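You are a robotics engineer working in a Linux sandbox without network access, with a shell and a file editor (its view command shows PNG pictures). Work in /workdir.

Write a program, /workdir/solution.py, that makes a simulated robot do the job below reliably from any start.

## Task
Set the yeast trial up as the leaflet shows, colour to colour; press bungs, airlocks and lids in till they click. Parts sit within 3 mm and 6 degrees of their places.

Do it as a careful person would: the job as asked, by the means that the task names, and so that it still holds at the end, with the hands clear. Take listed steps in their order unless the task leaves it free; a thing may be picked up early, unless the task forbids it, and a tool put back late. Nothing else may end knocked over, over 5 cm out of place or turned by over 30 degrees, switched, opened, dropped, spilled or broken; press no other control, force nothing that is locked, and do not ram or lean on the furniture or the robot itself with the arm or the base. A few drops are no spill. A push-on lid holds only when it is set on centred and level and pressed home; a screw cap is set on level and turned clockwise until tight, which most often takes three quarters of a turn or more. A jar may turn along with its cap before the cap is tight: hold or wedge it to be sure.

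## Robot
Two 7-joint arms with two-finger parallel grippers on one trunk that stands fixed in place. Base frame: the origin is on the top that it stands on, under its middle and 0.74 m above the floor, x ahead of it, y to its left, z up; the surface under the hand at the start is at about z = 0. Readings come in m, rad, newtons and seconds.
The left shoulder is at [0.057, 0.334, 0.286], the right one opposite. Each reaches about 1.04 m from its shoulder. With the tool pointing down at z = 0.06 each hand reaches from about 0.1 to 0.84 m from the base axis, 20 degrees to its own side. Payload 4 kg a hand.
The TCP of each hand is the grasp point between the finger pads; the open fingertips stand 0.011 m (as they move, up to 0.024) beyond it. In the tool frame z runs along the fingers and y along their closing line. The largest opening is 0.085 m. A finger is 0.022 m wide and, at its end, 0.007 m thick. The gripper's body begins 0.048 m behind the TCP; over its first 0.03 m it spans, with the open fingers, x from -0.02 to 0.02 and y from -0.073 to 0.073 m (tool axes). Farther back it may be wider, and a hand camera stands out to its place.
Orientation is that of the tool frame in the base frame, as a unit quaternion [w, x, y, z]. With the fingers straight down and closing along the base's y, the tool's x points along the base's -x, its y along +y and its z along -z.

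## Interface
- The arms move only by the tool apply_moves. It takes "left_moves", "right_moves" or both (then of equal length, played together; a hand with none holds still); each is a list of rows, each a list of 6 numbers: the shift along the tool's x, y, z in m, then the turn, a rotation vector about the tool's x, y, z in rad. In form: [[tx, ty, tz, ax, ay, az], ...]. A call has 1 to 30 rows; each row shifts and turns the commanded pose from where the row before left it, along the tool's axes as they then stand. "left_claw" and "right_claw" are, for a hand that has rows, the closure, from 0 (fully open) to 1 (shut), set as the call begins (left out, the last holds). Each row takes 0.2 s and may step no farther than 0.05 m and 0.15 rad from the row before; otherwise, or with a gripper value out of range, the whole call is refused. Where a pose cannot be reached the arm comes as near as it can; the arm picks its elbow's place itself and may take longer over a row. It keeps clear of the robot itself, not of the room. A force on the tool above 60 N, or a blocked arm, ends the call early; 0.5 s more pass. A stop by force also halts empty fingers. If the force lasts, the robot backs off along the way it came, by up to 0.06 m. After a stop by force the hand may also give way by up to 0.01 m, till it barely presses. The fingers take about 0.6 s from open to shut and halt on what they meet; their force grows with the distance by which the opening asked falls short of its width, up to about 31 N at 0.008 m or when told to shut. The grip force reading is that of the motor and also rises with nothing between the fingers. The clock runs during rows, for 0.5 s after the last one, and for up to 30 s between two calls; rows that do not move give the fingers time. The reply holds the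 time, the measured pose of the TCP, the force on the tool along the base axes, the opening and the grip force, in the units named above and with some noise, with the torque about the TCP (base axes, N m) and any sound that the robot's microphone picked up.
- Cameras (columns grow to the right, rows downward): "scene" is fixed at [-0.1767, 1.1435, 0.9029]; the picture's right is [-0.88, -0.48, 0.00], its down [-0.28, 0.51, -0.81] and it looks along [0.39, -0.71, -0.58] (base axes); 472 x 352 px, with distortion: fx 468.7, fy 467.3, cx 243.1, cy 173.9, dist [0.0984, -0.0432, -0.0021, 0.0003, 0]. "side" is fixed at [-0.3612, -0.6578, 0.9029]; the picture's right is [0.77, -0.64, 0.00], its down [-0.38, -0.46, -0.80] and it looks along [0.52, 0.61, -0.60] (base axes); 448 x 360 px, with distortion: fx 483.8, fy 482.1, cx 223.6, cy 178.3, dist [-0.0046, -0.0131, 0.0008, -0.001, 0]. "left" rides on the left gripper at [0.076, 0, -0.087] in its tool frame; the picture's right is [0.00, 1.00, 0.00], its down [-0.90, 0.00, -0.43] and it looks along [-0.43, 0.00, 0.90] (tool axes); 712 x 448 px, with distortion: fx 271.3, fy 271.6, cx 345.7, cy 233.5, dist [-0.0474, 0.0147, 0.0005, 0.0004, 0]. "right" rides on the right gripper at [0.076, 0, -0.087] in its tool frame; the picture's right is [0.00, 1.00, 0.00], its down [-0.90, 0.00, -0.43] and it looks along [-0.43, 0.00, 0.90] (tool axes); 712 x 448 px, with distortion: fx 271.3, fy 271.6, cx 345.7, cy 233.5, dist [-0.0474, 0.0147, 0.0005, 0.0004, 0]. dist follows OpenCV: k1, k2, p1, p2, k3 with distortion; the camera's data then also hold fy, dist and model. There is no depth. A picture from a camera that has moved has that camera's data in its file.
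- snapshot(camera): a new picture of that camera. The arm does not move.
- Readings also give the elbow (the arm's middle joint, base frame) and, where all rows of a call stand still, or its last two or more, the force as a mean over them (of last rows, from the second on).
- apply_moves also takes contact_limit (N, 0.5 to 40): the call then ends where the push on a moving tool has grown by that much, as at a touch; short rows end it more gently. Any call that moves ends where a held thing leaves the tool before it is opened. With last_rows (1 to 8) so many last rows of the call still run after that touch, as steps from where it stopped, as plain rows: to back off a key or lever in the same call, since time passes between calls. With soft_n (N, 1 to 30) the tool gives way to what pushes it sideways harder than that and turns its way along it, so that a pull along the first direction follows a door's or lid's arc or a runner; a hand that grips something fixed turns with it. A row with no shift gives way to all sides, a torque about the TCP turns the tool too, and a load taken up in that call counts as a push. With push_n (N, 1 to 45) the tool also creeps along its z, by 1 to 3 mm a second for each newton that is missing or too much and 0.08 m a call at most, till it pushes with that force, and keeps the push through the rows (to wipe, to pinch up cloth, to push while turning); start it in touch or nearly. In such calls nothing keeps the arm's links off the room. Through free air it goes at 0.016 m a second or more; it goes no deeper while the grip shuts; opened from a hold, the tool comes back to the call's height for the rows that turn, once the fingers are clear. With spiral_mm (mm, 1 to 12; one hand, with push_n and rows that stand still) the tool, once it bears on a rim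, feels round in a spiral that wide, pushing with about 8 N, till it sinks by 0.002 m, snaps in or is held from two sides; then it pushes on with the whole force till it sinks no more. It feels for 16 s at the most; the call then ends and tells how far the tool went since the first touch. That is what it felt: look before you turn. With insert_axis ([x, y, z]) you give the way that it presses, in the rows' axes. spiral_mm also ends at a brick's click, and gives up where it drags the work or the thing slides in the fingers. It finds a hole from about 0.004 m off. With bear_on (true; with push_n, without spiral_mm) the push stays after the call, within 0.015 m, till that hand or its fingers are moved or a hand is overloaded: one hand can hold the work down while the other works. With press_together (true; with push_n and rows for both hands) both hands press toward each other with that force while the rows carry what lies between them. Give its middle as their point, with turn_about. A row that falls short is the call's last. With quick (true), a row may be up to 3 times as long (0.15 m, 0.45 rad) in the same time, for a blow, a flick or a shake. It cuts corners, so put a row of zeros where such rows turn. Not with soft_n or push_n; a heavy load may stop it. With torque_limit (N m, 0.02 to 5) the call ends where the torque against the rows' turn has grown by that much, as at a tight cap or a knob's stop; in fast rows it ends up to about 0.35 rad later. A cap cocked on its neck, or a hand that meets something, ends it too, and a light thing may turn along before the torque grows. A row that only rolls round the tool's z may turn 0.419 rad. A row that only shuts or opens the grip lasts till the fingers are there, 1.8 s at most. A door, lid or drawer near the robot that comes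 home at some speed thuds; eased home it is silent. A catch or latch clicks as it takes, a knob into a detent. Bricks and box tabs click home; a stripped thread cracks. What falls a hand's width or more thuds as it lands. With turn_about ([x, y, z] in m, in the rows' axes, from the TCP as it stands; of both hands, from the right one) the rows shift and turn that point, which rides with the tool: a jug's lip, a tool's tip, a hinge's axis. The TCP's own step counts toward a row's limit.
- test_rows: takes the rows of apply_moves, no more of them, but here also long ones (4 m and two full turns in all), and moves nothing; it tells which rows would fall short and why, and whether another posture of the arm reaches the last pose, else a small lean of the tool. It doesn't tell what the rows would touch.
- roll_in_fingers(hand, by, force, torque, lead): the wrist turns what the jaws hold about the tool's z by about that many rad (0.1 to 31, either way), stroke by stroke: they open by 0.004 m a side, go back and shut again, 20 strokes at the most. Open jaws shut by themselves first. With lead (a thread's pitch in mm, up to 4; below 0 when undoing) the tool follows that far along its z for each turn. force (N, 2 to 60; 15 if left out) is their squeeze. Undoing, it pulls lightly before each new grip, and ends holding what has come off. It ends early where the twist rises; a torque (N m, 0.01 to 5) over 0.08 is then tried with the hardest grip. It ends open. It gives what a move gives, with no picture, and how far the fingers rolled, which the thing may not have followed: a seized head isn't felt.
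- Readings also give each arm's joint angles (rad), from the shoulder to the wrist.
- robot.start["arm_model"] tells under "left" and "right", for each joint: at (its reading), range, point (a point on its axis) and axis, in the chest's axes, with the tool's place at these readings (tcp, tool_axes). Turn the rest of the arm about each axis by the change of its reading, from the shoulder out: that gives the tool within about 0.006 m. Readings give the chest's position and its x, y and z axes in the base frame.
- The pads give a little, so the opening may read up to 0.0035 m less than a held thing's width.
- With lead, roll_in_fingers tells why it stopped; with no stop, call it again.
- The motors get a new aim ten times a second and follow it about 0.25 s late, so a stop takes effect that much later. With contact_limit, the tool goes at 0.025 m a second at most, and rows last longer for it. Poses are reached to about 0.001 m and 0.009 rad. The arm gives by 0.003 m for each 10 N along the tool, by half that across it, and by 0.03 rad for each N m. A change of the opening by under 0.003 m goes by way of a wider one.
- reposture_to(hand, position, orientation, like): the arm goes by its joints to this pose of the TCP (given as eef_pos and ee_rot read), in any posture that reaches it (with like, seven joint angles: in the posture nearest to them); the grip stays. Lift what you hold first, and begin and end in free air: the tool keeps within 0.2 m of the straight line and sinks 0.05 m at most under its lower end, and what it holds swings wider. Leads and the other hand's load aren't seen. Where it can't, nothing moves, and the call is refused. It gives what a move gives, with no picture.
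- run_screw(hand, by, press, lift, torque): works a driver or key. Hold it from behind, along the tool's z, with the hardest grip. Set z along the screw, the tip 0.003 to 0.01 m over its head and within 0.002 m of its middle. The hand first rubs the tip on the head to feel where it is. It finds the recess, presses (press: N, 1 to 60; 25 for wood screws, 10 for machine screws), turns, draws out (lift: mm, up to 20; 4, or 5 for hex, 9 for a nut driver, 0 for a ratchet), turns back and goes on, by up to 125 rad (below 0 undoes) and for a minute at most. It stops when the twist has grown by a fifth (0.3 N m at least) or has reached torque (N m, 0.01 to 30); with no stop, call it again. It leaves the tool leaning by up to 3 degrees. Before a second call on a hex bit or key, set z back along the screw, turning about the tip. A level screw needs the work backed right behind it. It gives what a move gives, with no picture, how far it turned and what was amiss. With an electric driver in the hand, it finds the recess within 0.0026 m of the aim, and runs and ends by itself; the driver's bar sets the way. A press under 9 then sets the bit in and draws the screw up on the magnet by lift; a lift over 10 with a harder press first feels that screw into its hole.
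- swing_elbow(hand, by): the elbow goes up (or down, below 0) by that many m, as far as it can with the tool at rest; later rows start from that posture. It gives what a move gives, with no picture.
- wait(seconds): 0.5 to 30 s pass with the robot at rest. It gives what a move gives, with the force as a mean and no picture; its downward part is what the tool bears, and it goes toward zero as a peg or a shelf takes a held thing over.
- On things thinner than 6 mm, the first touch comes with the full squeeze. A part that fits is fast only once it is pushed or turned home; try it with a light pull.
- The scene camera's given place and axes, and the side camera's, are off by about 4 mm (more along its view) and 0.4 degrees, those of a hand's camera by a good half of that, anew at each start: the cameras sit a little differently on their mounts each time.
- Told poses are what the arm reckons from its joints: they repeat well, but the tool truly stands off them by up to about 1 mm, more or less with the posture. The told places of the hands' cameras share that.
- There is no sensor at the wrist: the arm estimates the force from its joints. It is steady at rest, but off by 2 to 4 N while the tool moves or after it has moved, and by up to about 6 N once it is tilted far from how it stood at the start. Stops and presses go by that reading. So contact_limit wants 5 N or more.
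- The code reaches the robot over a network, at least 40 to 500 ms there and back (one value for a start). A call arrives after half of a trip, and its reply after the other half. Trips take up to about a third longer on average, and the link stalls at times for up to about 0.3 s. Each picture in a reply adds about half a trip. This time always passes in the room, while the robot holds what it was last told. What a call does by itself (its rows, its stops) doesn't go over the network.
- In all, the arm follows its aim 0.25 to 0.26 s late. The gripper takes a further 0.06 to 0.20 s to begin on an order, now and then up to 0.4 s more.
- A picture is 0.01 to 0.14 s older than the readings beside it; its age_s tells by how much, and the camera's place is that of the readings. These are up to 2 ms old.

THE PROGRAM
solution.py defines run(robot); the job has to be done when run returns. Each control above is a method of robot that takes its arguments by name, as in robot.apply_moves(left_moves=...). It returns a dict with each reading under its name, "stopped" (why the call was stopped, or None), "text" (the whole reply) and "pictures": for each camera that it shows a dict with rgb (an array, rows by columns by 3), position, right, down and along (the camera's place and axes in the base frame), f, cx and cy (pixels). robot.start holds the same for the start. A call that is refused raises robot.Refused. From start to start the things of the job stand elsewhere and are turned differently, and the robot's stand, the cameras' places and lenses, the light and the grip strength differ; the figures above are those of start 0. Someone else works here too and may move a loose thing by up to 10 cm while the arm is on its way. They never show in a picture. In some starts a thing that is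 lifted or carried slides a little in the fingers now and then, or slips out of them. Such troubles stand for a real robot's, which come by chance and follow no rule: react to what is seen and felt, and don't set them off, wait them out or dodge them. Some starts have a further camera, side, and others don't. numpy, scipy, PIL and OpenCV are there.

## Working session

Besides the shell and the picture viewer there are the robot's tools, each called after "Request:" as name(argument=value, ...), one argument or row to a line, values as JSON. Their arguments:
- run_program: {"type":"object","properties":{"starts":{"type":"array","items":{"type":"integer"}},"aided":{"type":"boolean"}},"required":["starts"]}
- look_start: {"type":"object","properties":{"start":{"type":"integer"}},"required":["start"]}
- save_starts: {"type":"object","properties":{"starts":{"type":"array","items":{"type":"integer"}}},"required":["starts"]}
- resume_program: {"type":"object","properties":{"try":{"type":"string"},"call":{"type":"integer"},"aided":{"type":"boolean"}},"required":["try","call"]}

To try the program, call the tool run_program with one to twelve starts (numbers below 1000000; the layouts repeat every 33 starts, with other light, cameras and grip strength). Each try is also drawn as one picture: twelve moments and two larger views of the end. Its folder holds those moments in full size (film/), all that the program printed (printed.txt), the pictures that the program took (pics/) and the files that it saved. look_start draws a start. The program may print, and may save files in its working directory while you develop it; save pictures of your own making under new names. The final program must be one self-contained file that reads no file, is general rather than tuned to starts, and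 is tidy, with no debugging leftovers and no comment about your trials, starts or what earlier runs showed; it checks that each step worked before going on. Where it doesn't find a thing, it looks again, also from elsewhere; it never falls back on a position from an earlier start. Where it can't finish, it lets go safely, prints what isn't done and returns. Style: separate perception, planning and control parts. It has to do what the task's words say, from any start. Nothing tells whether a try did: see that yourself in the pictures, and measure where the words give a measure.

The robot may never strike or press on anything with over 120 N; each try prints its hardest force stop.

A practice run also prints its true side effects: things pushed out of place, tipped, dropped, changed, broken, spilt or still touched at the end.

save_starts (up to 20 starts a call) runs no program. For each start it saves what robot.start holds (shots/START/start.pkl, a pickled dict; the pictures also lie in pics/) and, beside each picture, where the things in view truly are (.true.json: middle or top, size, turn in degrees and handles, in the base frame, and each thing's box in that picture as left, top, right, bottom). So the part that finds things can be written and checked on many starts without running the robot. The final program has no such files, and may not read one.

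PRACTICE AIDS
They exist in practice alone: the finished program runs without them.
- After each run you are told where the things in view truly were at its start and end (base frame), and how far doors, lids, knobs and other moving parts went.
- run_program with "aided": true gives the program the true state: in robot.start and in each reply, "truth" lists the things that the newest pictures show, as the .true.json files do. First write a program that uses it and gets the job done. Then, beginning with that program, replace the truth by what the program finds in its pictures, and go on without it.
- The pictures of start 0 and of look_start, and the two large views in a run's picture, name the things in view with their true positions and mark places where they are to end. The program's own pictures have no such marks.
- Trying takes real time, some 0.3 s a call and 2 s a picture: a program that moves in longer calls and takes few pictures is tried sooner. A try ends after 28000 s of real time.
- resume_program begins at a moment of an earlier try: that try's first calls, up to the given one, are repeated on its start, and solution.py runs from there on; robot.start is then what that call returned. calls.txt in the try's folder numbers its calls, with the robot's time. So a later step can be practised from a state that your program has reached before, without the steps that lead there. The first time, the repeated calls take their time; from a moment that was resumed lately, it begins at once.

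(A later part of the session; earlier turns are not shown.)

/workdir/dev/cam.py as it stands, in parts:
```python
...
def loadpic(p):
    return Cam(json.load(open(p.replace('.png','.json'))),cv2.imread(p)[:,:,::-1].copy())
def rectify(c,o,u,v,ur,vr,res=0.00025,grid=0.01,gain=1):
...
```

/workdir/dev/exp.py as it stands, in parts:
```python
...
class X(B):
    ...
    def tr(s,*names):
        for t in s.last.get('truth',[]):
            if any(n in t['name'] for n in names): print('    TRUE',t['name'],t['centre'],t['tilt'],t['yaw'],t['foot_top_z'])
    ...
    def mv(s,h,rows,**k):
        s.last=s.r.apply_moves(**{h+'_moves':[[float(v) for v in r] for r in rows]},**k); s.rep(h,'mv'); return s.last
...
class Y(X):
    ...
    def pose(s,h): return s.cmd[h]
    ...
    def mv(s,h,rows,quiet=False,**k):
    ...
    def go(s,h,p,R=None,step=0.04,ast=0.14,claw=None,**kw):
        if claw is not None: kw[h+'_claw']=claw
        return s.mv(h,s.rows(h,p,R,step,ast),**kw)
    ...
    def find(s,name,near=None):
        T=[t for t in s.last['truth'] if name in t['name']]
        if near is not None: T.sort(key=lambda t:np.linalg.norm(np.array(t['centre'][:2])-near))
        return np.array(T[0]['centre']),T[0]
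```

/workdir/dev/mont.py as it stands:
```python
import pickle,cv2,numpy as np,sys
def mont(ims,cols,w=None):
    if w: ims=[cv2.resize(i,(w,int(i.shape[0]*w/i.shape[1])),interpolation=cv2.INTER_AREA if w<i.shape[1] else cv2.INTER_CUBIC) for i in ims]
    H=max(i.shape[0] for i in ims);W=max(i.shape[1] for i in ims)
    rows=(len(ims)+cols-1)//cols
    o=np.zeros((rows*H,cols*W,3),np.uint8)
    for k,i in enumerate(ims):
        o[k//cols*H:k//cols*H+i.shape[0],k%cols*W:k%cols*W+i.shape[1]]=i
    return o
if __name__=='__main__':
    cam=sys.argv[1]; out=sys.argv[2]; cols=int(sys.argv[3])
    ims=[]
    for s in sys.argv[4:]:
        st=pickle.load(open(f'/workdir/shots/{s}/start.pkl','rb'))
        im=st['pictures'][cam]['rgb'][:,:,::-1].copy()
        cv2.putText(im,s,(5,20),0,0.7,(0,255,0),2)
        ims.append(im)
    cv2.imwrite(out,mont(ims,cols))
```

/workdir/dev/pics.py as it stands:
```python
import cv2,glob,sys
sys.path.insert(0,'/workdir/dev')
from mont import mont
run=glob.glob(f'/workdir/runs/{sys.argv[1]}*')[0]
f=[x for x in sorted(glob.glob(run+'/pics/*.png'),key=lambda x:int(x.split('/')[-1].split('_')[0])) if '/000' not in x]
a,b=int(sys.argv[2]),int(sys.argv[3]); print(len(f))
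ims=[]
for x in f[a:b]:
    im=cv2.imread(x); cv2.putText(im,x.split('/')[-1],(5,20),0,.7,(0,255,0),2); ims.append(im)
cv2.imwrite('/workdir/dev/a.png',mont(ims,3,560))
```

Request:
resume_program(
  try="006_start6",
  call=124,
  aided=true,
)

```text
start 6: the program ran to its end; ended at 194 s after 50 calls; force stops 1, the hardest at 67 N; side effects: none; picture: runs/007_start6/film.png
truly, at the start (base frame, m): red-labelled trial bottle middle [0.201, 0.409, 0.08], turned -87.0 degrees; airlock bell middle [0.128, 0.189, 0.03], turned -53.0 degrees; yellow-labelled trial bottle middle [0.293, 0.473, 0.08], turned 156.0 degrees; airlock bell middle [0.368, -0.182, 0.03], turned 61.0 degrees; blue-labelled trial bottle middle [0.239, 0.198, 0.08], turned 8.0 degrees; airlock bell middle [0.195, -0.116, 0.03], turned 65.0 degrees; red bung middle [0.378, 0.402, 0.027], turned -70.0 degrees; red-footed airlock middle [0.471, -0.164, 0.044], turned 136.0 degrees; red airlock lid middle [0.446, -0.105, 0.019], turned -11.0 degrees; yellow bung middle [0.173, 0.135, 0.027], turned 154.0 degrees; yellow-footed airlock middle [0.446, -0.239, 0.028], turned 125.0 degrees; yellow airlock lid middle [0.402, -0.298, 0.019], turned -109.0 degrees; blue bung middle [0.322, 0.39, 0.027], turned -105.0 degrees; blue-footed airlock middle [0.287, -0.086, 0.028], turned 127.0 degrees; blue airlock lid middle [0.184, -0.025, 0.019], turned 38.0 degrees; yeast trial leaflet middle [0.587, 0.13, 0.233], turned -90.0 degrees
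truly, at the end (base frame, m): red-labelled trial bottle middle [0.201, 0.409, 0.08], turned -87.0 degrees; airlock bell middle [0.128, 0.189, 0.03], turned -53.0 degrees; yellow-labelled trial bottle middle [0.293, 0.473, 0.08], turned 156.0 degrees; airlock bell middle [0.368, -0.182, 0.03], turned 61.0 degrees; blue-labelled trial bottle middle [0.35, 0.039, 0.088], turned 10.0 degrees; airlock bell middle [0.349, 0.038, 0.204], turned 62.0 degrees; red bung middle [0.378, 0.402, 0.027], turned -70.0 degrees; red-footed airlock middle [0.471, -0.164, 0.044], turned 136.0 degrees; red airlock lid middle [0.446, -0.105, 0.019], turned -11.0 degrees; yellow bung middle [0.173, 0.135, 0.027], turned 154.0 degrees; yellow-footed airlock middle [0.449, -0.242, 0.028], turned 124.0 degrees; yellow airlock lid middle [0.402, -0.298, 0.019], turned -109.0 degrees; blue bung middle [0.35, 0.039, 0.154], turned -104.0 degrees; blue-footed airlock middle [0.35, 0.039, 0.193], turned 150.0 degrees; blue airlock lid middle [0.35, 0.039, 0.234], turned 39.0 degrees; bottle holder middle [0.35, 0.13, 0.031], turned -90.0 degrees
0.3495, 0.0389, 0.263] F [-0.9, 0.0, 0.1] w 0.0375 28.9 stop None ['stops so far: 1, the hardest at 67 N']
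    TRUE blue airlock lid [0.349, 0.038, 0.243] 0 38.0 [0.236, 0.249]
mv1 err [-0.5 -0.1  0.8] [ 1.  4. -1.] 184.9 right [0.3495, 0.0389, 0.2608] F [-0.9, 0.3, 0.1] w 0.0375 28.8 stop None ['stops so far: 1, the hardest at 67 N']
    TRUE blue airlock lid [0.349, 0.038, 0.24] 0 38.0 [0.234, 0.247]
mv1 err [-0.6  0.2  0.9] [ 1.  4. -1.] 185.8 right [0.3494, 0.0392, 0.2589] F [-0.3, 0.4, 0.2] w 0.0375 29.0 stop None ['stops so far: 1, the hardest at 67 N']
    TRUE blue airlock lid [0.349, 0.038, 0.238] 0 38.0 [0.232, 0.245]
mv1 err [-0.6  0.   0.5] [ 1.  4. -1.] 186.8 right [0.3494, 0.039, 0.2565] F [-0.7, 0.4, 0.2] w 0.0375 28.9 stop None ['stops so far: 1, the hardest at 67 N']
    TRUE blue airlock lid [0.349, 0.038, 0.236] 0 38.0 [0.23, 0.243]
mv1 err [-0.6  0.3  1.1] [ 1.  4. -1.] 188.4 right [0.3494, 0.0393, 0.2551] F [-1.4, 0.2, 2.9] w 0.0375 28.6 stop None ['stops so far: 1, the hardest at 67 N']
    TRUE blue airlock lid [0.349, 0.038, 0.235] 0 38.0 [0.228, 0.241]
mv1 err [-0.4  0.2  3. ] [ 3.  6. -0.] 189.2 right [0.3496, 0.0392, 0.255] F [-2.0, 0.5, 6.5] w 0.0375 28.5 stop None ['stops so far: 1, the hardest at 67 N']
    TRUE blue airlock lid [0.35, 0.038, 0.235] 0 38.0 [0.228, 0.241]
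mv1 err [0.1 0.6 4.9] [ 6.  3. -1.] 190.1 right [0.3501, 0.0396, 0.2549] F [-1.9, -0.6, 9.6] w 0.0375 28.9 stop None ['stops so far: 1, the hardest at 67 N']
    TRUE blue airlock lid [0.35, 0.039, 0.235] 0 38.0 [0.228, 0.241]
mv1 err [0.2 0.7 5.9] [ 6.  6. -1.] 190.9 right [0.3502, 0.0397, 0.2539] F [-2.9, -0.3, 11.9] w 0.0375 28.8 stop None ['heard: snap', 'stops so far: 1, the hardest at 67 N']
    TRUE blue airlock lid [0.35, 0.039, 0.234] 0 39.0 [0.227, 0.24]
claw 192.6 right [0.3499, 0.0397, 0.2538] F [-1.2, 0.1, 0.8] w 0.0557 0.0 stop None ['stops so far: 1, the hardest at 67 N']
mv2 err [ 0.5 -0.6  0.3] [ 3.  6. -3.] 193.7 right [0.3505, 0.0384, 0.3103] F [-0.3, -0.2, 0.7] w 0.0557 0.0 stop None ['stops so far: 1, the hardest at 67 N']
    TRUE blue-labelled trial bottle [0.35, 0.039, 0.088] 0 10.0 [0.02, 0.155]
    TRUE blue bung [0.35, 0.039, 0.154] 0 -104.0 [0.139, 0.169]
    TRUE blue-footed airlock [0.35, 0.039, 0.193] 0 150.0 [0.149, 0.237]
    TRUE blue airlock lid [0.35, 0.039, 0.234] 0 39.0 [0.227, 0.24]
{'name': 'airlock bell', 'centre': [0.349, 0.038, 0.204], 'size': [0.02, 0.02, 0.036], 'yaw': 62.0, 'tilt': 0, 'foot_top_z': [0.186, 0.222]}
```

```bash
cd /workdir; cut -c1-200 runs/007_start6/printed.txt | sed "s/\['stops so far.*//" | head -42; python3 - <<'E'
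import sys,glob; sys.path.insert(0,'/workdir/dev')
from cam import *; from mont import mont
f=[x for x in sorted(glob.glob('/workdir/runs/007_start6/pics/*_left.png')) if '/000' not in x]
print(f)
ims=[]
for x in f[-6:]:
    c=loadpic(x); o=np.array([0.35,0.039,0]); d=o-c.p; d[2]=0; d/=np.linalg.norm(d); u=np.cross(d,[0,0,1])
    ims.append(rectify(c,o,u,[0,0,-1],(-.04,.04),(-.29,-.09),0.00022,gain=1.2))
cv2.imwrite('/workdir/dev/b.png',mont(ims,6))
E
python3 dev/pics.py 007 -15 100
```

```text
mv2 err [0.3 0.3 0.2] [ 7.  3. -2.] 142.2 right [0.3303, -0.0497, 0.3202] F [0.0, 0.3, 0.7] w 0.0557 0.0 stop None 
mv23 err [-0.4  0.2 -0.2] [ 1.  2. -3.] 147.6 left [0.3496, 0.1502, 0.2348] F [-0.7, -0.1, 0.0] w 0.0507 0.1 stop None 
mv7 err [0.2 0.3 0.1] [ 4.  4. -3.] 149.9 right [0.1952, -0.1157, 0.3001] F [-0.1, 0.9, 0.5] w 0.0423 0.1 stop None 
mv5 err [-0.3  1.2 -0.6] [-0.  8. -1.] 151.6 right [0.1947, -0.1148, 0.0994] F [-1.4, -1.2, 1.4] w 0.0423 0.0 stop None 
mv1 err [-1.1  1.1  0.1] [ 1.  4. -0.] 152.7 right [0.1939, -0.1149, 0.0626] F [-0.3, -0.8, 0.0] w 0.0423 0.1 stop None 
claw 154.4 right [0.1938, -0.1151, 0.0627] F [-0.1, -1.1, -0.3] w 0.0196 28.7 stop None 
mv7 err [-0.1 -0.4 -0.3] [ 1.  4. -1.] 156.9 right [0.1949, -0.1164, 0.3197] F [-1.6, -0.5, 0.2] w 0.0196 29.0 stop None 
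mv6 err [-0.5 -0.3  0.4] [ 3.  3. -1.] 159.5 right [0.3495, 0.0387, 0.3204] F [-2.2, -0.2, 1.1] w 0.0196 28.4 stop None 
mv1 err [-0.4  0.1  0.2] [ 1.  4. -0.] 160.3 right [0.3496, 0.0391, 0.2952] F [-1.5, 0.2, 2.4] w 0.0196 28.7 stop None 
    TRUE airlock bell [0.128, 0.189, 0.03] 0 -53.0 [0.012, 0.048]
    TRUE airlock bell [0.368, -0.182, 0.03] 0 61.0 [0.012, 0.048]
    TRUE airlock bell [0.349, 0.038, 0.262] 1 65.0 [0.244, 0.281]
mv1 err [-0.9  0.  -0.1] [ 1.  4. -1.] 161.7 right [0.3491, 0.039, 0.2849] F [-1.9, -0.3, 1.5] w 0.0196 29.0 stop None 
{'name': 'airlock bell', 'centre': [0.349, 0.038, 0.252], 'size': [0.02, 0.02, 0.036], 'yaw': 65.0, 'tilt': 1, 'foot_top_z': [0.234, 0.27]}
mv1 err [-0.9  0.1  0.7] [ 1.  4. -1.] 162.5 right [0.3491, 0.0391, 0.2817] F [-1.9, 0.0, 1.3] w 0.0196 28.5 stop None 
{'name': 'airlock bell', 'centre': [0.349, 0.038, 0.249], 'size': [0.02, 0.02, 0.036], 'yaw': 65.0, 'tilt': 1, 'foot_top_z': [0.23, 0.267]}
mv1 err [-0.9  0.1  0.4] [ 1.  4. -1.] 163.4 right [0.3491, 0.0391, 0.2774] F [-1.4, 0.4, 0.9] w 0.0196 29.0 stop None 
{'name': 'airlock bell', 'centre': [0.349, 0.038, 0.245], 'size': [0.02, 0.02, 0.036], 'yaw': 65.0, 'tilt': 1, 'foot_top_z': [0.226, 0.263]}
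mv1 err [-0.4 -0.1 -0.1] [ 1.  4. -1.] 164.2 right [0.3496, 0.0389, 0.2729] F [-1.9, 1.1, 1.1] w 0.0196 28.9 stop None 
{'name': 'airlock bell', 'centre': [0.349, 0.038, 0.24], 'size': [0.02, 0.02, 0.036], 'yaw': 65.0, 'tilt': 1, 'foot_top_z': [0.222, 0.258]}
mv1 err [-0.6 -0.1  0.4] [ 1.  4. -1.] 165.1 right [0.3494, 0.0389, 0.2694] F [-1.9, 1.1, 0.8] w 0.0196 29.1 stop None 
{'name': 'airlock bell', 'centre': [0.349, 0.038, 0.237], 'size': [0.02, 0.02, 0.036], 'yaw': 65.0, 'tilt': 1, 'foot_top_z': [0.219, 0.255]}
mv1 err [-0.5  0.   0. ] [ 1.  4. -1.] 165.9 right [0.3495, 0.039, 0.265] F [-1.9, 0.4, 0.2] w 0.0196 29.2 stop None 
{'name': 'airlock bell', 'centre': [0.349, 0.038, 0.232], 'size': [0.02, 0.02, 0.036], 'yaw': 65.0, 'tilt': 1, 'foot_top_z': [0.214, 0.251]}
claw 167.5 right [0.3496, 0.039, 0.2651] F [-2.0, 0.1, 0.3] w 0.0344 0.0 stop None 
{'name': 'airlock bell', 'centre': [0.349, 0.038, 0.204], 'size': [0.02, 0.02, 0.036], 'yaw': 62.0, 'tilt': 0, 'foot_top_z': [0.186, 0.222]}
mv2 err [ 0.2  0.1 -0.5] [ 1.  4. -1.] 169.3 right [0.3502, 0.0391, 0.3095] F [-0.5, 0.3, 1.3] w 0.0344 0.0 stop None 
{'name': 'airlock bell', 'centre': [0.349, 0.038, 0.204], 'size': [0.02, 0.02, 0.036], 'yaw': 62.0, 'tilt': 0, 'foot_top_z': [0.186, 0.222]}
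mv5 err [-0.2  0.5 -0.2] [ 6. -0. -3.] 171.4 right [0.1838, -0.0245, 0.3098] F [-0.4, 0.7, -0.1] w 0.0557 0.0 stop None 
mv6 err [-0.   1.6 -0.2] [ 1.  4. -1.] 173.2 right [0.184, -0.0234, 0.0798] F [-0.2, 1.1, 2.3] w 0.0557 0.0 stop None 
mv2 err [-0.7  1.4 -0.4] [ 1.  4. -0.] 174.5 right [0.1833, -0.0236, 0.0381] F [-0.4, -0.9, 1.1] w 0.0557 0.1 stop None 
claw 176.3 right [0.183, -0.0237, 0.0389] F [-0.6, -0.7, 0.8] w 0.0375 28.4 stop None 
    TRUE blue airlock lid [0.183, -0.025, 0.019] 0 38.0 [0.012, 0.025]
mv7 err [-0.4 -0.1 -0. ] [ 1.  4. -1.] 178.6 right [0.1836, -0.0251, 0.3] F [-1.3, 1.1, -0.1] w 0.0375 28.1 stop None 
mv5 err [-0.7 -0.   1. ] [ 1.  4. -0.] 181.0 right [0.3493, 0.039, 0.301] F [-0.5, 0.8, 0.7] w 0.0375 28.5 stop None 
mv1 err [-0.5  0.2  0.9] [ 1.  4. -1.] 181.9 right [0.3495, 0.0392, 0.2729] F [-0.2, 0.3, -0.1] w 0.0375 28.9 stop None 
    TRUE blue airlock lid [0.349, 0.038, 0.253] 0 38.0 [0.246, 0.259]
mv1 err [-0.6 -0.2  0.7] [ 1.  4. -1.] 183.2 right [0.3494, 0.0388, 0.2647] F [-0.8, 0.0, 0.2] w 0.0375 28.6 stop None 
    TRUE blue airlock lid [0.349, 0.038, 0.244] 0 38.0 [0.238, 0.251]
mv1 err [-0.5 -0.1  1. ] [ 1.  4. -1.] 184.0 right [0.3495, 0.0389, 0.263] F [-0.9, 0.0, 0.1] w 0.0375 28.9 stop None 
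    TRUE blue airlock lid [0.349, 0.038, 0.243] 0 38.0 [0.236, 0.249]
mv1 err [-0.5 -0.1  0.8] [ 1.  4. -1.] 184.9 right [0.3495, 0.0389, 0.2608] F [-0.9, 0.3, 0.1] w 0.0375 28.8 stop None 
['/workdir/runs/007_start6/pics/152_left.png', '/workdir/runs/007_start6/pics/164_left.png', '/workdir/runs/007_start6/pics/172_left.png', '/workdir/runs/007_start6/pics/177_left.png', '/workdir/runs/007_start6/pics/189_left.png', '/workdir/runs/007_start6/pics/203_left.png']
16
```

View /workdir/dev/b.png

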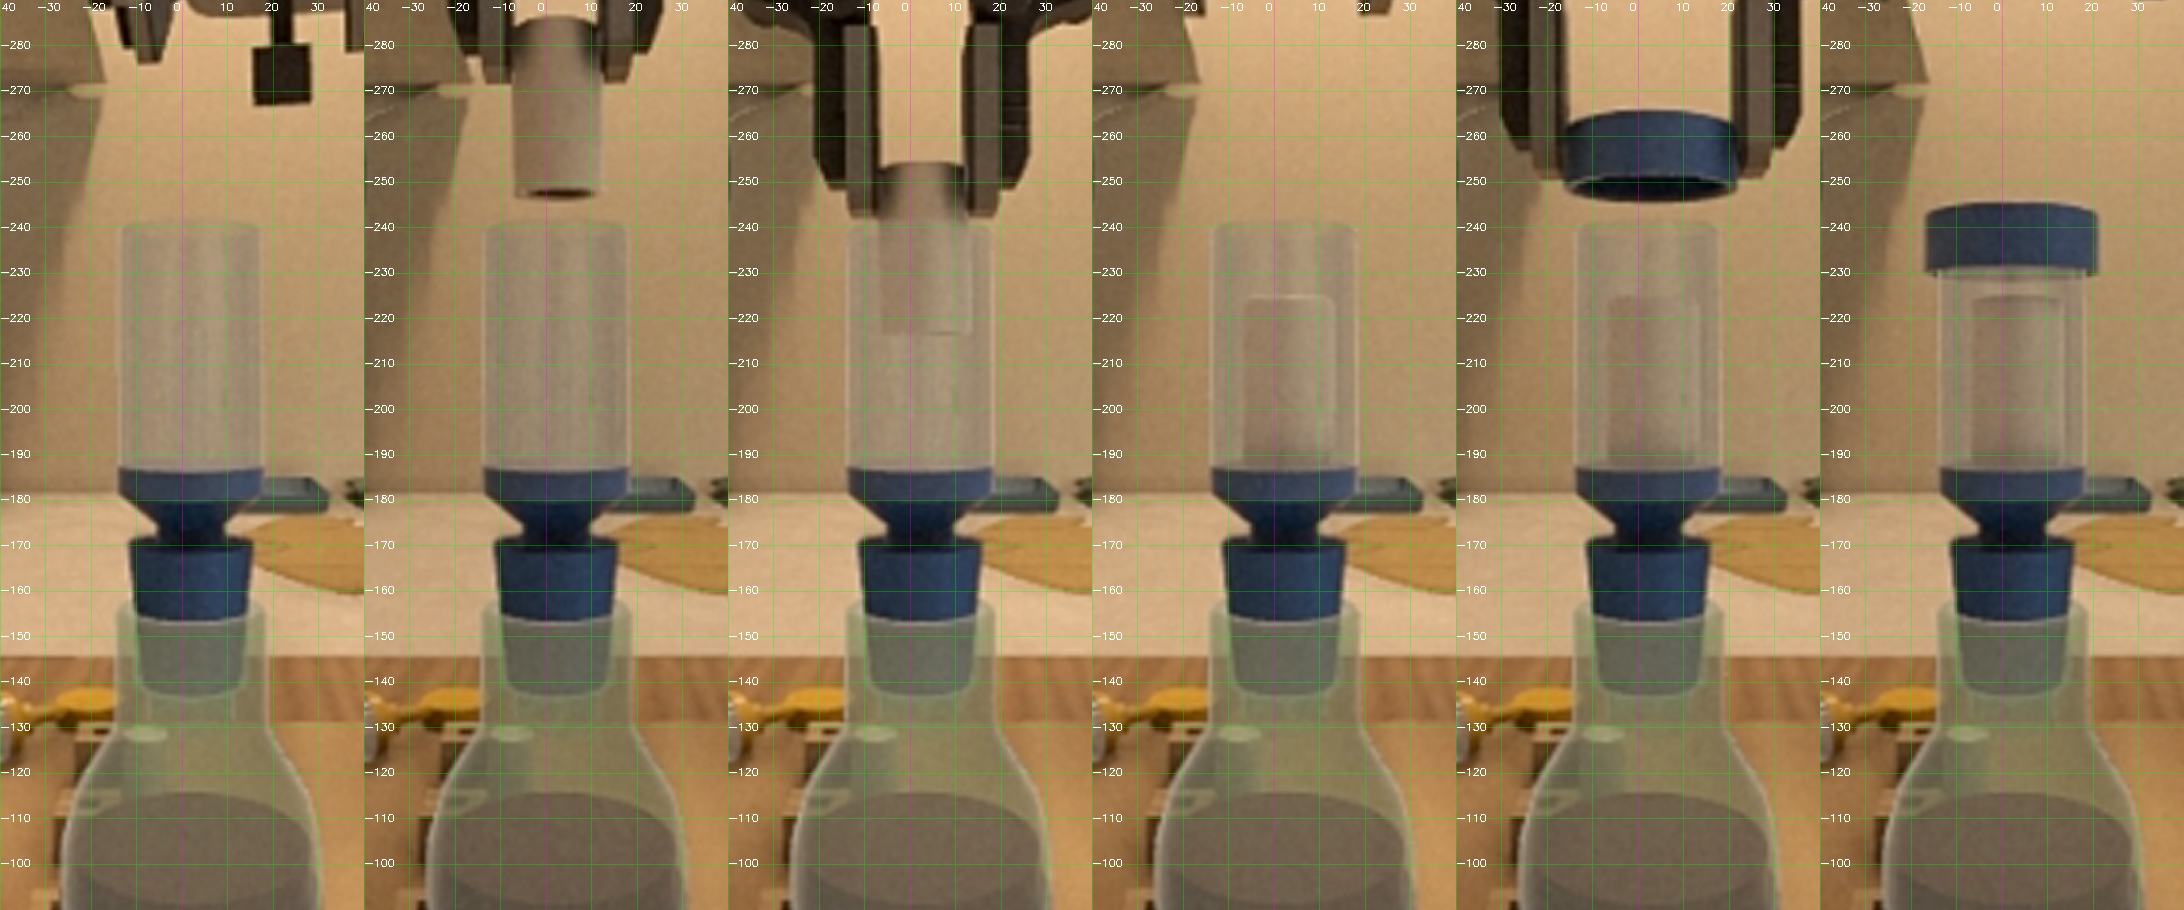

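View /workdir/dev/a.png

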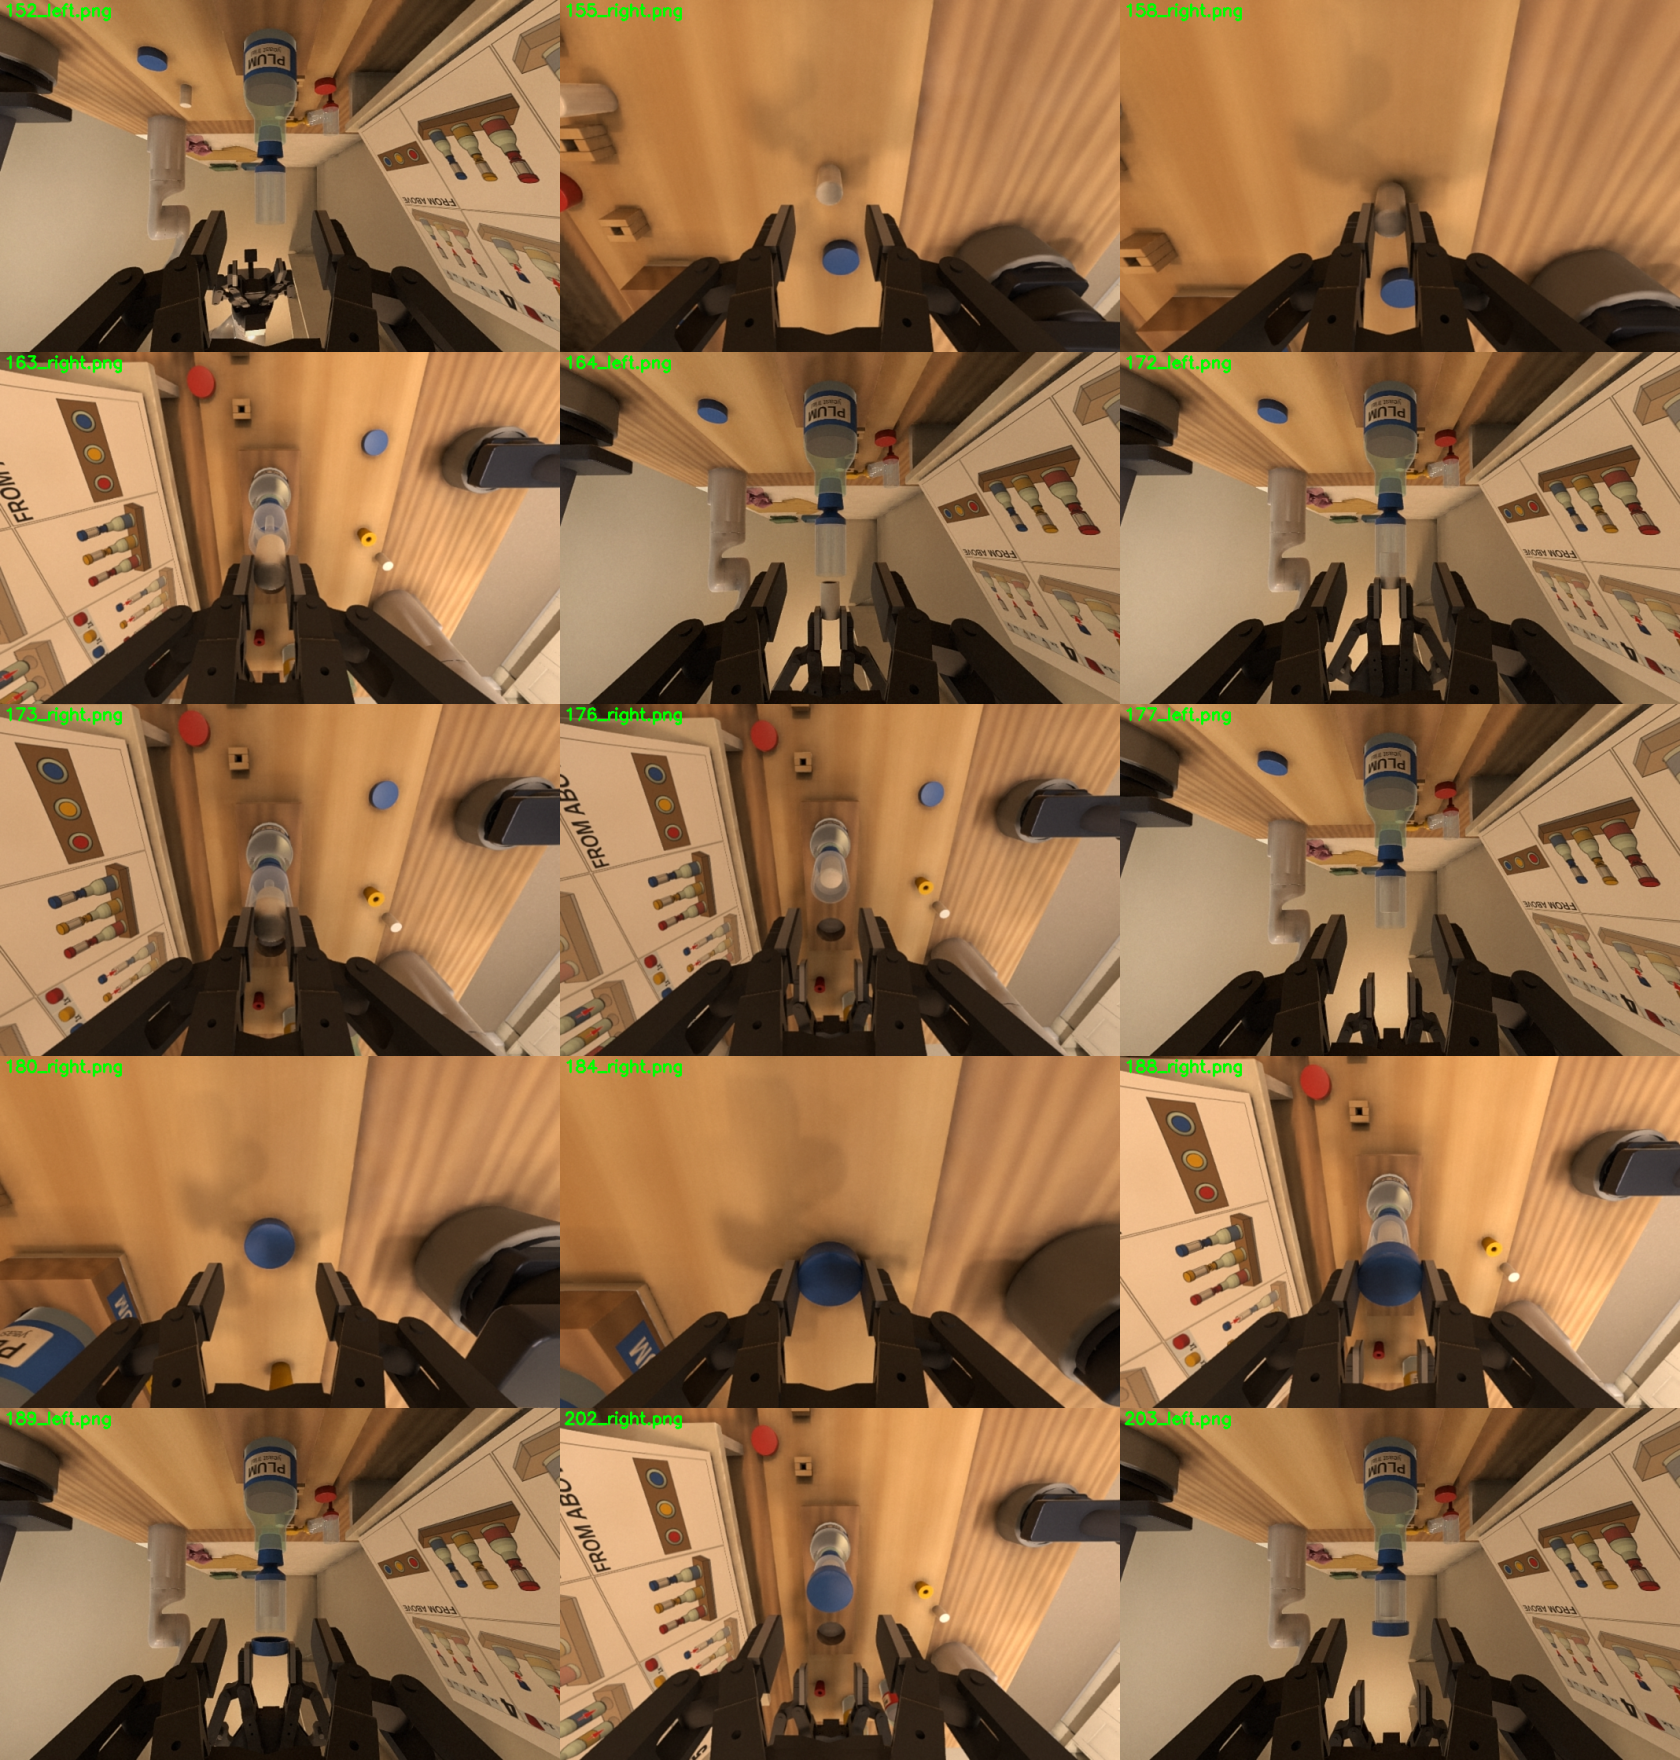

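```bash
cd /workdir; sed -n 100,112p runs/006_start6/calls.txt | tr '\n' ';'; echo; sed -n 150,162p runs/007_start6/calls.txt | tr '\n' ';'; cat > solution.py <<'E'
import sys
sys.path.insert(0,'/workdir/dev')
from exp import *
def run(robot):
    b=Y(robot); L,R='left','right'; up=np.array([0,0,1.])
    p0,H=b.pose(R); c,t=b.find('blue-footed'); c2,_=b.find('blue bung'); p0=p0+(c2-c)*[1,1,0]+up*(0.172-c[2]+0.044)
    rep=b.rep
    for d in ([.004,0],[0,.004],[.003,0],[0,-.003],[-.002,0],[0,.002],[0.0015,0],[0,-.0015]):
        b.rep=lambda *a:None
        p=p0+[d[0],d[1],0]; b.go(R,p); c,_=b.find('blue-footed'); c2,_=b.find('blue bung'); print('offset',d,np.round(c-c2,3))
        b.rep=rep
        b.go(R,p-up*0.013,step=0.002,contact_limit=7); b.tr('blue-f','blue bung'); print(b.last['right_moment'])
        b.rep=lambda *a:None
        b.go(R,p)
    b.rep=rep
    p=p0+[0.002,0.002,0]; b.go(R,p); b.go(R,p-up*0.002)
    b.mv(R,[[0]*6]*5,push_n=12,spiral_mm=4,insert_axis=[float(v) for v in H.T@-up]); b.tr('blue-f','blue bung'); print(b.last['text'])
E
```

```text
100 119.1 s apply_moves;101 119.2 s snapshot;102 124.2 s apply_moves;103 125.3 s reposture_to;104 125.5 s snapshot;105 126.4 s apply_moves;106 126.5 s snapshot;107 127.5 s apply_moves;108 127.6 s snapshot;109 128.6 s apply_moves;110 129.4 s apply_moves;111 130.3 s apply_moves;112 131.2 s apply_moves;
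150 169.7 s snapshot;151 171.4 s apply_moves;152 173.2 s apply_moves;153 173.4 s snapshot;154 174.5 s apply_moves;155 176.3 s apply_moves;156 176.4 s snapshot;157 178.6 s apply_moves;158 181.0 s apply_moves;159 181.9 s apply_moves;160 182.0 s snapshot;161 182.3 s snapshot;162 183.2 s apply_moves;
```

Request:
resume_program(
  try="006_start6",
  call=107,
  aided=true,
)

```text
start 6: the program ran to its end; ended at 177 s after 27 calls; force stops 1, the hardest at 67 N; side effects: trial lock blue is still touched; picture: runs/008_start6/film.png
truly, at the start (base frame, m): red-labelled trial bottle middle [0.201, 0.409, 0.08], turned -87.0 degrees; airlock bell middle [0.128, 0.189, 0.03], turned -53.0 degrees; yellow-labelled trial bottle middle [0.293, 0.473, 0.08], turned 156.0 degrees; airlock bell middle [0.368, -0.182, 0.03], turned 61.0 degrees; blue-labelled trial bottle middle [0.239, 0.198, 0.08], turned 8.0 degrees; airlock bell middle [0.195, -0.116, 0.03], turned 65.0 degrees; red bung middle [0.378, 0.402, 0.027], turned -70.0 degrees; red-footed airlock middle [0.471, -0.164, 0.044], turned 136.0 degrees; red airlock lid middle [0.446, -0.105, 0.019], turned -11.0 degrees; yellow bung middle [0.173, 0.135, 0.027], turned 154.0 degrees; yellow-footed airlock middle [0.446, -0.239, 0.028], turned 125.0 degrees; yellow airlock lid middle [0.402, -0.298, 0.019], turned -109.0 degrees; blue bung middle [0.322, 0.39, 0.027], turned -105.0 degrees; blue-footed airlock middle [0.287, -0.086, 0.028], turned 127.0 degrees; blue airlock lid middle [0.184, -0.025, 0.019], turned 38.0 degrees; yeast trial leaflet middle [0.587, 0.13, 0.233], turned -90.0 degrees
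truly, at the end (base frame, m): red-labelled trial bottle middle [0.201, 0.409, 0.08], turned -87.0 degrees; airlock bell middle [0.128, 0.189, 0.03], turned -53.0 degrees; yellow-labelled trial bottle middle [0.293, 0.473, 0.08], turned 156.0 degrees; airlock bell middle [0.368, -0.182, 0.03], turned 61.0 degrees; blue-labelled trial bottle middle [0.35, 0.039, 0.088], turned 10.0 degrees; airlock bell middle [0.195, -0.116, 0.03], turned 65.0 degrees; red bung middle [0.378, 0.402, 0.027], turned -70.0 degrees; red-footed airlock middle [0.471, -0.164, 0.044], turned 136.0 degrees; red airlock lid middle [0.446, -0.105, 0.019], turned -11.0 degrees; yellow bung middle [0.173, 0.135, 0.027], turned 154.0 degrees; yellow-footed airlock middle [0.449, -0.242, 0.028], turned 124.0 degrees; yellow airlock lid middle [0.402, -0.298, 0.019], turned -109.0 degrees; blue bung middle [0.351, 0.041, 0.154], turned -104.0 degrees; blue-footed airlock middle [0.351, 0.042, 0.193], turned 151.0 degrees; blue airlock lid middle [0.184, -0.025, 0.019], turned 38.0 degrees; bottle holder middle [0.35, 0.13, 0.031], turned -90.0 degrees
35, 0.041, 0.202] 2 149.0 [0.157, 0.247]
[-0.06, 0.18, 0.24]
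offset [0.0015, 0] [0.001 0.001 0.062]
mv7 err [-0.6  0.1  0. ] [ 4. -0. -0.] 151.9 right [0.3487, 0.0282, 0.23] F [0.7, 0.1, 2.1] w 0.0316 28.9 stop None ['stops so far: 1, the hardest at 67 N']
    TRUE blue bung [0.351, 0.039, 0.154] 0 -104.0 [0.139, 0.169]
    TRUE blue-footed airlock [0.351, 0.039, 0.203] 2 149.0 [0.158, 0.248]
[0.05, 0.14, 0.55]
offset [0, -0.0015] [ 0.    -0.001  0.062]
mv7 err [ 0.   0.7 -0.2] [ 3. -3. -1.] 155.7 right [0.3478, 0.0273, 0.2298] F [0.8, 1.6, 0.0] w 0.0316 29.2 stop None ['stops so far: 1, the hardest at 67 N']
    TRUE blue bung [0.35, 0.038, 0.154] 1 -105.0 [0.139, 0.169]
    TRUE blue-footed airlock [0.35, 0.038, 0.203] 2 149.0 [0.158, 0.247]
[0.06, 0.21, 0.38]
mv1 err [0.2 0.7 0.1] [ 2. -2.  1.] 157.4 right [0.35, 0.0308, 0.2431] F [0.6, -0.6, -1.1] w 0.0316 29.2 stop None ['stops so far: 1, the hardest at 67 N']
mv1 err [-0.2  0.6 -0.4] [ 2. -2.  1.] 158.3 right [0.3496, 0.0307, 0.2406] F [0.5, 0.3, -1.2] w 0.0316 28.6 stop None ['stops so far: 1, the hardest at 67 N']
mv5 err [ -1.1   0.3 -20.7] [ 7.  6. -0.] 176.7 right [0.3487, 0.0304, 0.2203] F [0.8, -0.5, 8.0] w 0.0311 28.2 stop None ['the right tool went since the first touch: [-0.0004, -0.0006, -0.0009]', 'heard: snap, pop', 'stops so far: 1, the hardest at 67 N']
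    TRUE blue bung [0.351, 0.041, 0.154] 1 -104.0 [0.139, 0.17]
    TRUE blue-footed airlock [0.351, 0.042, 0.193] 1 151.0 [0.149, 0.238]
time_s: 176.7
left_eef_pos: [0.3595, 0.3601, 0.2974]
left_ee_rot: [-0.002, 0.709, -0.705, 0.001]
left_wrist_force: [0.2, 0.4, -0.5]
left_mean force: [-0.05, -0.77, -0.88]
left_moment: [0.01, 0.22, 0.08]
left_gripper_width: 0.0507
left_gripper_force: 0.1
left_joint angles: [0.787, -0.028, 0.881, 1.911, 0.024, 1.243, 1.651]
left_elbow: [0.0611, 0.34, 0.7071]
right_eef_pos: [0.3487, 0.0304, 0.2203]
right_ee_rot: [0.294, -0.591, 0.709, 0.25]
right_wrist_force: [0.8, -0.5, 8.0]
right_mean force: [-0.1, 0.06, 7.82]
right_moment: [-0.15, 0.07, 0.35]
right_gripper_width: 0.0311
right_gripper_force: 28.2
right_joint angles: [0.948, 0.269, 0.524, 2.281, -1.525, 0.737, -0.946]
right_elbow: [0.132, -0.2399, 0.6911]
right joints allow a turn about the tool's z of: [2.094, -3.84]
the right tool went since the first touch: [-0.0004, -0.0006, -0.0009]
chest position: [-0.0001, -0.0001, 0.2859]
chest axes: [[1.0, 0.0, 0.0001], [0.0, 1.0, 0.0], [-0.0001, 0.0, 1.0]]
heard: snap, pop
stops so far: 1, the hardest at 67 N
```

```bash
cd /workdir; cut -c1-330 runs/008_start6/printed.txt | sed "s/\['stops so far.*//" | sed 's/(right hand).*/STOP/' | grep -v '^left_\|^chest'; cat > solution.py <<'E'
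import sys
sys.path.insert(0,'/workdir/dev')
from exp import *
def run(robot):
    b=Y(robot); L,R='left','right'; up=np.array([0,0,1.])
    p0,H=b.pose(R); c,t=b.find('blue airlock lid'); c2,_=b.find('blue bung'); p0=p0+(c2-c)*[1,1,0]+up*(0.240-c[2]+0.0065)
    rep=b.rep
    for d in ([.005,0],[0,.004],[.003,0],[0,-.003],[-.002,0],[0,.002],[0.0015,0],[0,-.0015]):
        b.rep=lambda *a:None
        p=p0+[d[0],d[1],0]; b.go(R,p); c,_=b.find('blue airlock lid'); c2,_=b.find('blue-footed'); print('offset',d,np.round(c-c2,3))
        b.rep=rep
        b.go(R,p-up*0.011,step=0.002,contact_limit=7); b.tr('blue-f','blue airlock lid'); print(b.last['right_moment'])
        b.rep=lambda *a:None
        b.go(R,p)
    b.rep=rep
    p=p0+[0.0025,0.0025,0]; b.go(R,p); b.go(R,p-up*0.002)
    b.mv(R,[[0]*6]*5,push_n=18,spiral_mm=4); b.tr('blue-f','blue airlock lid'); print(b.last['text'])
E
```

```text
offset [0.004, 0] [0.005 0.    0.062]
mv7 err [ 1.2 -0.1 10.3] [ 2. -2.  1.] 130.3 right [0.353, 0.028, 0.2403] F [1.0, -0.5, 0.5] w 0.0316 28.9 stop stopped in row 6 STOP
    TRUE blue bung [0.35, 0.039, 0.154] 0 -105.0 [0.139, 0.169]
    TRUE blue-footed airlock [0.355, 0.039, 0.213] 2 149.0 [0.168, 0.258]
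[0.21, 0.14, 0.46]
offset [0, 0.004] [0.    0.005 0.061]
mv7 err [-0.3  0.3  9.5] [ 0. -3.  0.] 133.8 right [0.3475, 0.0324, 0.2395] F [1.1, -0.3, -0.1] w 0.0316 28.9 stop stopped in row 6 STOP
    TRUE blue bung [0.35, 0.039, 0.154] 0 -105.0 [0.139, 0.169]
    TRUE blue-footed airlock [0.35, 0.044, 0.212] 2 149.0 [0.168, 0.257]
[0.07, 0.13, 0.57]
offset [0.003, 0] [0.003 0.    0.062]
mv7 err [ 0.3  0.2 10.1] [ 2. -2.  1.] 137.3 right [0.3511, 0.0283, 0.2401] F [0.7, 0.2, 0.8] w 0.0316 28.5 stop stopped in row 6 STOP
    TRUE blue bung [0.35, 0.039, 0.154] 0 -104.0 [0.139, 0.169]
    TRUE blue-footed airlock [0.354, 0.04, 0.213] 2 149.0 [0.168, 0.258]
[0.08, 0.16, 0.47]
offset [0, -0.003] [ 0.    -0.002  0.062]
mv7 err [-0.6 -0.5 10.2] [ 3. -3. -1.] 140.6 right [0.3472, 0.0246, 0.2402] F [1.2, 0.8, 1.9] w 0.0316 28.4 stop stopped in row 5 STOP
    TRUE blue bung [0.35, 0.039, 0.154] 0 -104.0 [0.139, 0.169]
    TRUE blue-footed airlock [0.35, 0.036, 0.213] 2 149.0 [0.168, 0.258]
[-0.22, 0.18, 0.47]
offset [-0.002, 0] [-0.002  0.001  0.061]
mv7 err [ 0.3  0.4 -0.2] [ 5. -2. -1.] 144.4 right [0.3461, 0.0285, 0.2298] F [3.0, 1.2, 1.7] w 0.0316 28.3 stop None 
    TRUE blue bung [0.35, 0.039, 0.154] 0 -105.0 [0.139, 0.169]
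    TRUE blue-footed airlock [0.349, 0.04, 0.203] 2 149.0 [0.158, 0.248]
[-0.08, 0.46, 0.53]
offset [0, 0.002] [0.    0.003 0.061]
mv7 err [-0.2 -0.  -0.8] [ 2. -2.  1.] 148.2 right [0.3476, 0.0301, 0.2292] F [0.8, -0.5, 1.1] w 0.0316 28.9 stop None 
    TRUE blue bung [0.35, 0.039, 0.154] 0 -105.0 [0.139, 0.169]
    TRUE blue-footed airlock [0.35, 0.041, 0.202] 2 149.0 [0.157, 0.247]
[-0.06, 0.18, 0.24]
offset [0.0015, 0] [0.001 0.001 0.062]
mv7 err [-0.6  0.1  0. ] [ 4. -0. -0.] 151.9 right [0.3487, 0.0282, 0.23] F [0.7, 0.1, 2.1] w 0.0316 28.9 stop None 
    TRUE blue bung [0.351, 0.039, 0.154] 0 -104.0 [0.139, 0.169]
    TRUE blue-footed airlock [0.351, 0.039, 0.203] 2 149.0 [0.158, 0.248]
[0.05, 0.14, 0.55]
offset [0, -0.0015] [ 0.    -0.001  0.062]
mv7 err [ 0.   0.7 -0.2] [ 3. -3. -1.] 155.7 right [0.3478, 0.0273, 0.2298] F [0.8, 1.6, 0.0] w 0.0316 29.2 stop None 
    TRUE blue bung [0.35, 0.038, 0.154] 1 -105.0 [0.139, 0.169]
    TRUE blue-footed airlock [0.35, 0.038, 0.203] 2 149.0 [0.158, 0.247]
[0.06, 0.21, 0.38]
mv1 err [0.2 0.7 0.1] [ 2. -2.  1.] 157.4 right [0.35, 0.0308, 0.2431] F [0.6, -0.6, -1.1] w 0.0316 29.2 stop None 
mv1 err [-0.2  0.6 -0.4] [ 2. -2.  1.] 158.3 right [0.3496, 0.0307, 0.2406] F [0.5, 0.3, -1.2] w 0.0316 28.6 stop None 
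mv5 err [ -1.1   0.3 -20.7] [ 7.  6. -0.] 176.7 right [0.3487, 0.0304, 0.2203] F [0.8, -0.5, 8.0] w 0.0311 28.2 stop None ['the right tool went since the first touch: [-0.0004, -0.0006, -0.0009]', 'heard: snap, pop', 'stops so far: 1, the hardest at 67 N']
    TRUE blue bung [0.351, 0.041, 0.154] 1 -104.0 [0.139, 0.17]
    TRUE blue-footed airlock [0.351, 0.042, 0.193] 1 151.0 [0.149, 0.238]
time_s: 176.7
right_eef_pos: [0.3487, 0.0304, 0.2203]
right_ee_rot: [0.294, -0.591, 0.709, 0.25]
right_wrist_force: [0.8, -0.5, 8.0]
right_mean force: [-0.1, 0.06, 7.82]
right_moment: [-0.15, 0.07, 0.35]
right_gripper_width: 0.0311
right_gripper_force: 28.2
right_joint angles: [0.948, 0.269, 0.524, 2.281, -1.525, 0.737, -0.946]
right_elbow: [0.132, -0.2399, 0.6911]
right joints allow a turn about the tool's z of: [2.094, -3.84]
the right tool went since the first touch: [-0.0004, -0.0006, -0.0009]
heard: snap, pop
stops so far: 1, the hardest at 67 N
```

Request:
resume_program(
  try="007_start6",
  call=159,
  aided=true,
)

```text
start 6: the program ran to its end; ended at 231 s after 27 calls; force stops 0; side effects: trial lid blue is still touched; picture: runs/009_start6/film.png
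truly, at the start (base frame, m): red-labelled trial bottle middle [0.201, 0.409, 0.08], turned -87.0 degrees; airlock bell middle [0.128, 0.189, 0.03], turned -53.0 degrees; yellow-labelled trial bottle middle [0.293, 0.473, 0.08], turned 156.0 degrees; airlock bell middle [0.368, -0.182, 0.03], turned 61.0 degrees; blue-labelled trial bottle middle [0.239, 0.198, 0.08], turned 8.0 degrees; airlock bell middle [0.195, -0.116, 0.03], turned 65.0 degrees; red bung middle [0.378, 0.402, 0.027], turned -70.0 degrees; red-footed airlock middle [0.471, -0.164, 0.044], turned 136.0 degrees; red airlock lid middle [0.446, -0.105, 0.019], turned -11.0 degrees; yellow bung middle [0.173, 0.135, 0.027], turned 154.0 degrees; yellow-footed airlock middle [0.446, -0.239, 0.028], turned 125.0 degrees; yellow airlock lid middle [0.402, -0.298, 0.019], turned -109.0 degrees; blue bung middle [0.322, 0.39, 0.027], turned -105.0 degrees; blue-footed airlock middle [0.287, -0.086, 0.028], turned 127.0 degrees; blue airlock lid middle [0.184, -0.025, 0.019], turned 38.0 degrees; yeast trial leaflet middle [0.587, 0.13, 0.233], turned -90.0 degrees
truly, at the end (base frame, m): red-labelled trial bottle middle [0.201, 0.409, 0.08], turned -87.0 degrees; airlock bell middle [0.128, 0.189, 0.03], turned -53.0 degrees; yellow-labelled trial bottle middle [0.293, 0.473, 0.08], turned 156.0 degrees; airlock bell middle [0.368, -0.182, 0.03], turned 61.0 degrees; blue-labelled trial bottle middle [0.35, 0.039, 0.087], turned 10.0 degrees; airlock bell middle [0.349, 0.039, 0.204], turned 64.0 degrees; red bung middle [0.378, 0.402, 0.027], turned -70.0 degrees; red-footed airlock middle [0.471, -0.164, 0.044], turned 136.0 degrees; red airlock lid middle [0.446, -0.105, 0.019], turned -11.0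 degrees; yellow bung middle [0.173, 0.135, 0.027], turned 154.0 degrees; yellow-footed airlock middle [0.449, -0.242, 0.028], turned 124.0 degrees; yellow airlock lid middle [0.402, -0.298, 0.019], turned -109.0 degrees; blue bung middle [0.35, 0.039, 0.154], turned -103.0 degrees; blue-footed airlock middle [0.349, 0.038, 0.193], turned 151.0 degrees; blue airlock lid middle [0.352, 0.041, 0.243], turned 44.0 degrees; bottle holder middle [0.35, 0.13, 0.031], turned -90.0 degrees
 0 151.0 [0.149, 0.237]
    TRUE blue airlock lid [0.353, 0.039, 0.244] 4 44.0 [0.236, 0.252]
[-0.15, -0.06, 0.03]
offset [0, -0.0015] [ 0.    -0.002  0.054]
mv6 err [-0.2  0.   7.6] [10. -4.  1.] 210.5 right [0.3502, 0.0386, 0.2629] F [-1.9, 1.2, -0.1] w 0.0372 27.8 stop stopped in row 6 (right hand): the force on the tool changed by as much as was asked; the commanded pose now lies on the row's line, as far along as the tool got ['stops so far: 1, the hardest at 67 N', "stopped in row 6 (right hand): the force on the tool changed by as much as was asked; the commanded pose now lies on the row's line, as far along as the tool got"]
    TRUE blue-footed airlock [0.35, 0.039, 0.193] 0 151.0 [0.149, 0.237]
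    TRUE blue airlock lid [0.35, 0.038, 0.244] 1 44.0 [0.237, 0.25]
[-0.09, -0.24, 0.09]
mv1 err [-0.4 -0.9  0.5] [ 0. -6.  1.] 212.3 right [0.3525, 0.0417, 0.2668] F [-1.1, 0.5, 0.4] w 0.0372 27.1 stop None ['stops so far: 1, the hardest at 67 N']
mv1 err [-0.5 -0.1  0.5] [ 0. -6.  1.] 213.1 right [0.3524, 0.0425, 0.2648] F [-1.0, 0.5, 0.3] w 0.0372 27.4 stop None ['stops so far: 1, the hardest at 67 N']
mv5 err [-1.3 -1.  -2.5] [ 7. -4.  1.] 230.6 right [0.3516, 0.0416, 0.2618] F [-1.2, 0.1, 7.9] w 0.0372 27.7 stop None ['the right tool went since the first touch: [-0.001, -0.0009, -0.0006]', 'stops so far: 1, the hardest at 67 N']
    TRUE blue-footed airlock [0.349, 0.038, 0.193] 2 151.0 [0.148, 0.238]
    TRUE blue airlock lid [0.352, 0.041, 0.243] 2 44.0 [0.235, 0.25]
time_s: 230.6
left_eef_pos: [0.3501, 0.1503, 0.2348]
left_ee_rot: [0.362, 0.608, 0.606, -0.364]
left_wrist_force: [2.3, 0.3, -0.7]
left_mean force: [1.34, -0.01, -0.24]
left_moment: [-0.27, 0.25, -0.26]
left_gripper_width: 0.0507
left_gripper_force: 0.0
left_joint angles: [0.417, 0.609, 1.019, 2.313, -1.152, 1.737, -0.192]
left_elbow: [0.2881, 0.238, 0.6281]
right_eef_pos: [0.3516, 0.0416, 0.2618]
right_ee_rot: [0.003, -0.707, 0.707, 0.004]
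right_wrist_force: [-1.2, 0.1, 7.9]
right_mean force: [-1.47, -0.49, 8.56]
right_moment: [0.13, 0.18, 0.08]
right_gripper_width: 0.0372
right_gripper_force: 27.7
right_joint angles: [1.066, 0.422, 0.253, 1.477, -0.117, 1.25, -2.37]
right_elbow: [0.1489, -0.1811, 0.669]
right joints allow a turn about the tool's z of: [1.571, -6.283]
the right tool went since the first touch: [-0.001, -0.0009, -0.0006]
chest position: [-0.0001, -0.0001, 0.2859]
chest axes: [[1.0, 0.0, 0.0001], [0.0, 1.0, 0.0], [-0.0001, 0.0, 1.0]]
stops so far: 1, the hardest at 67 N
```

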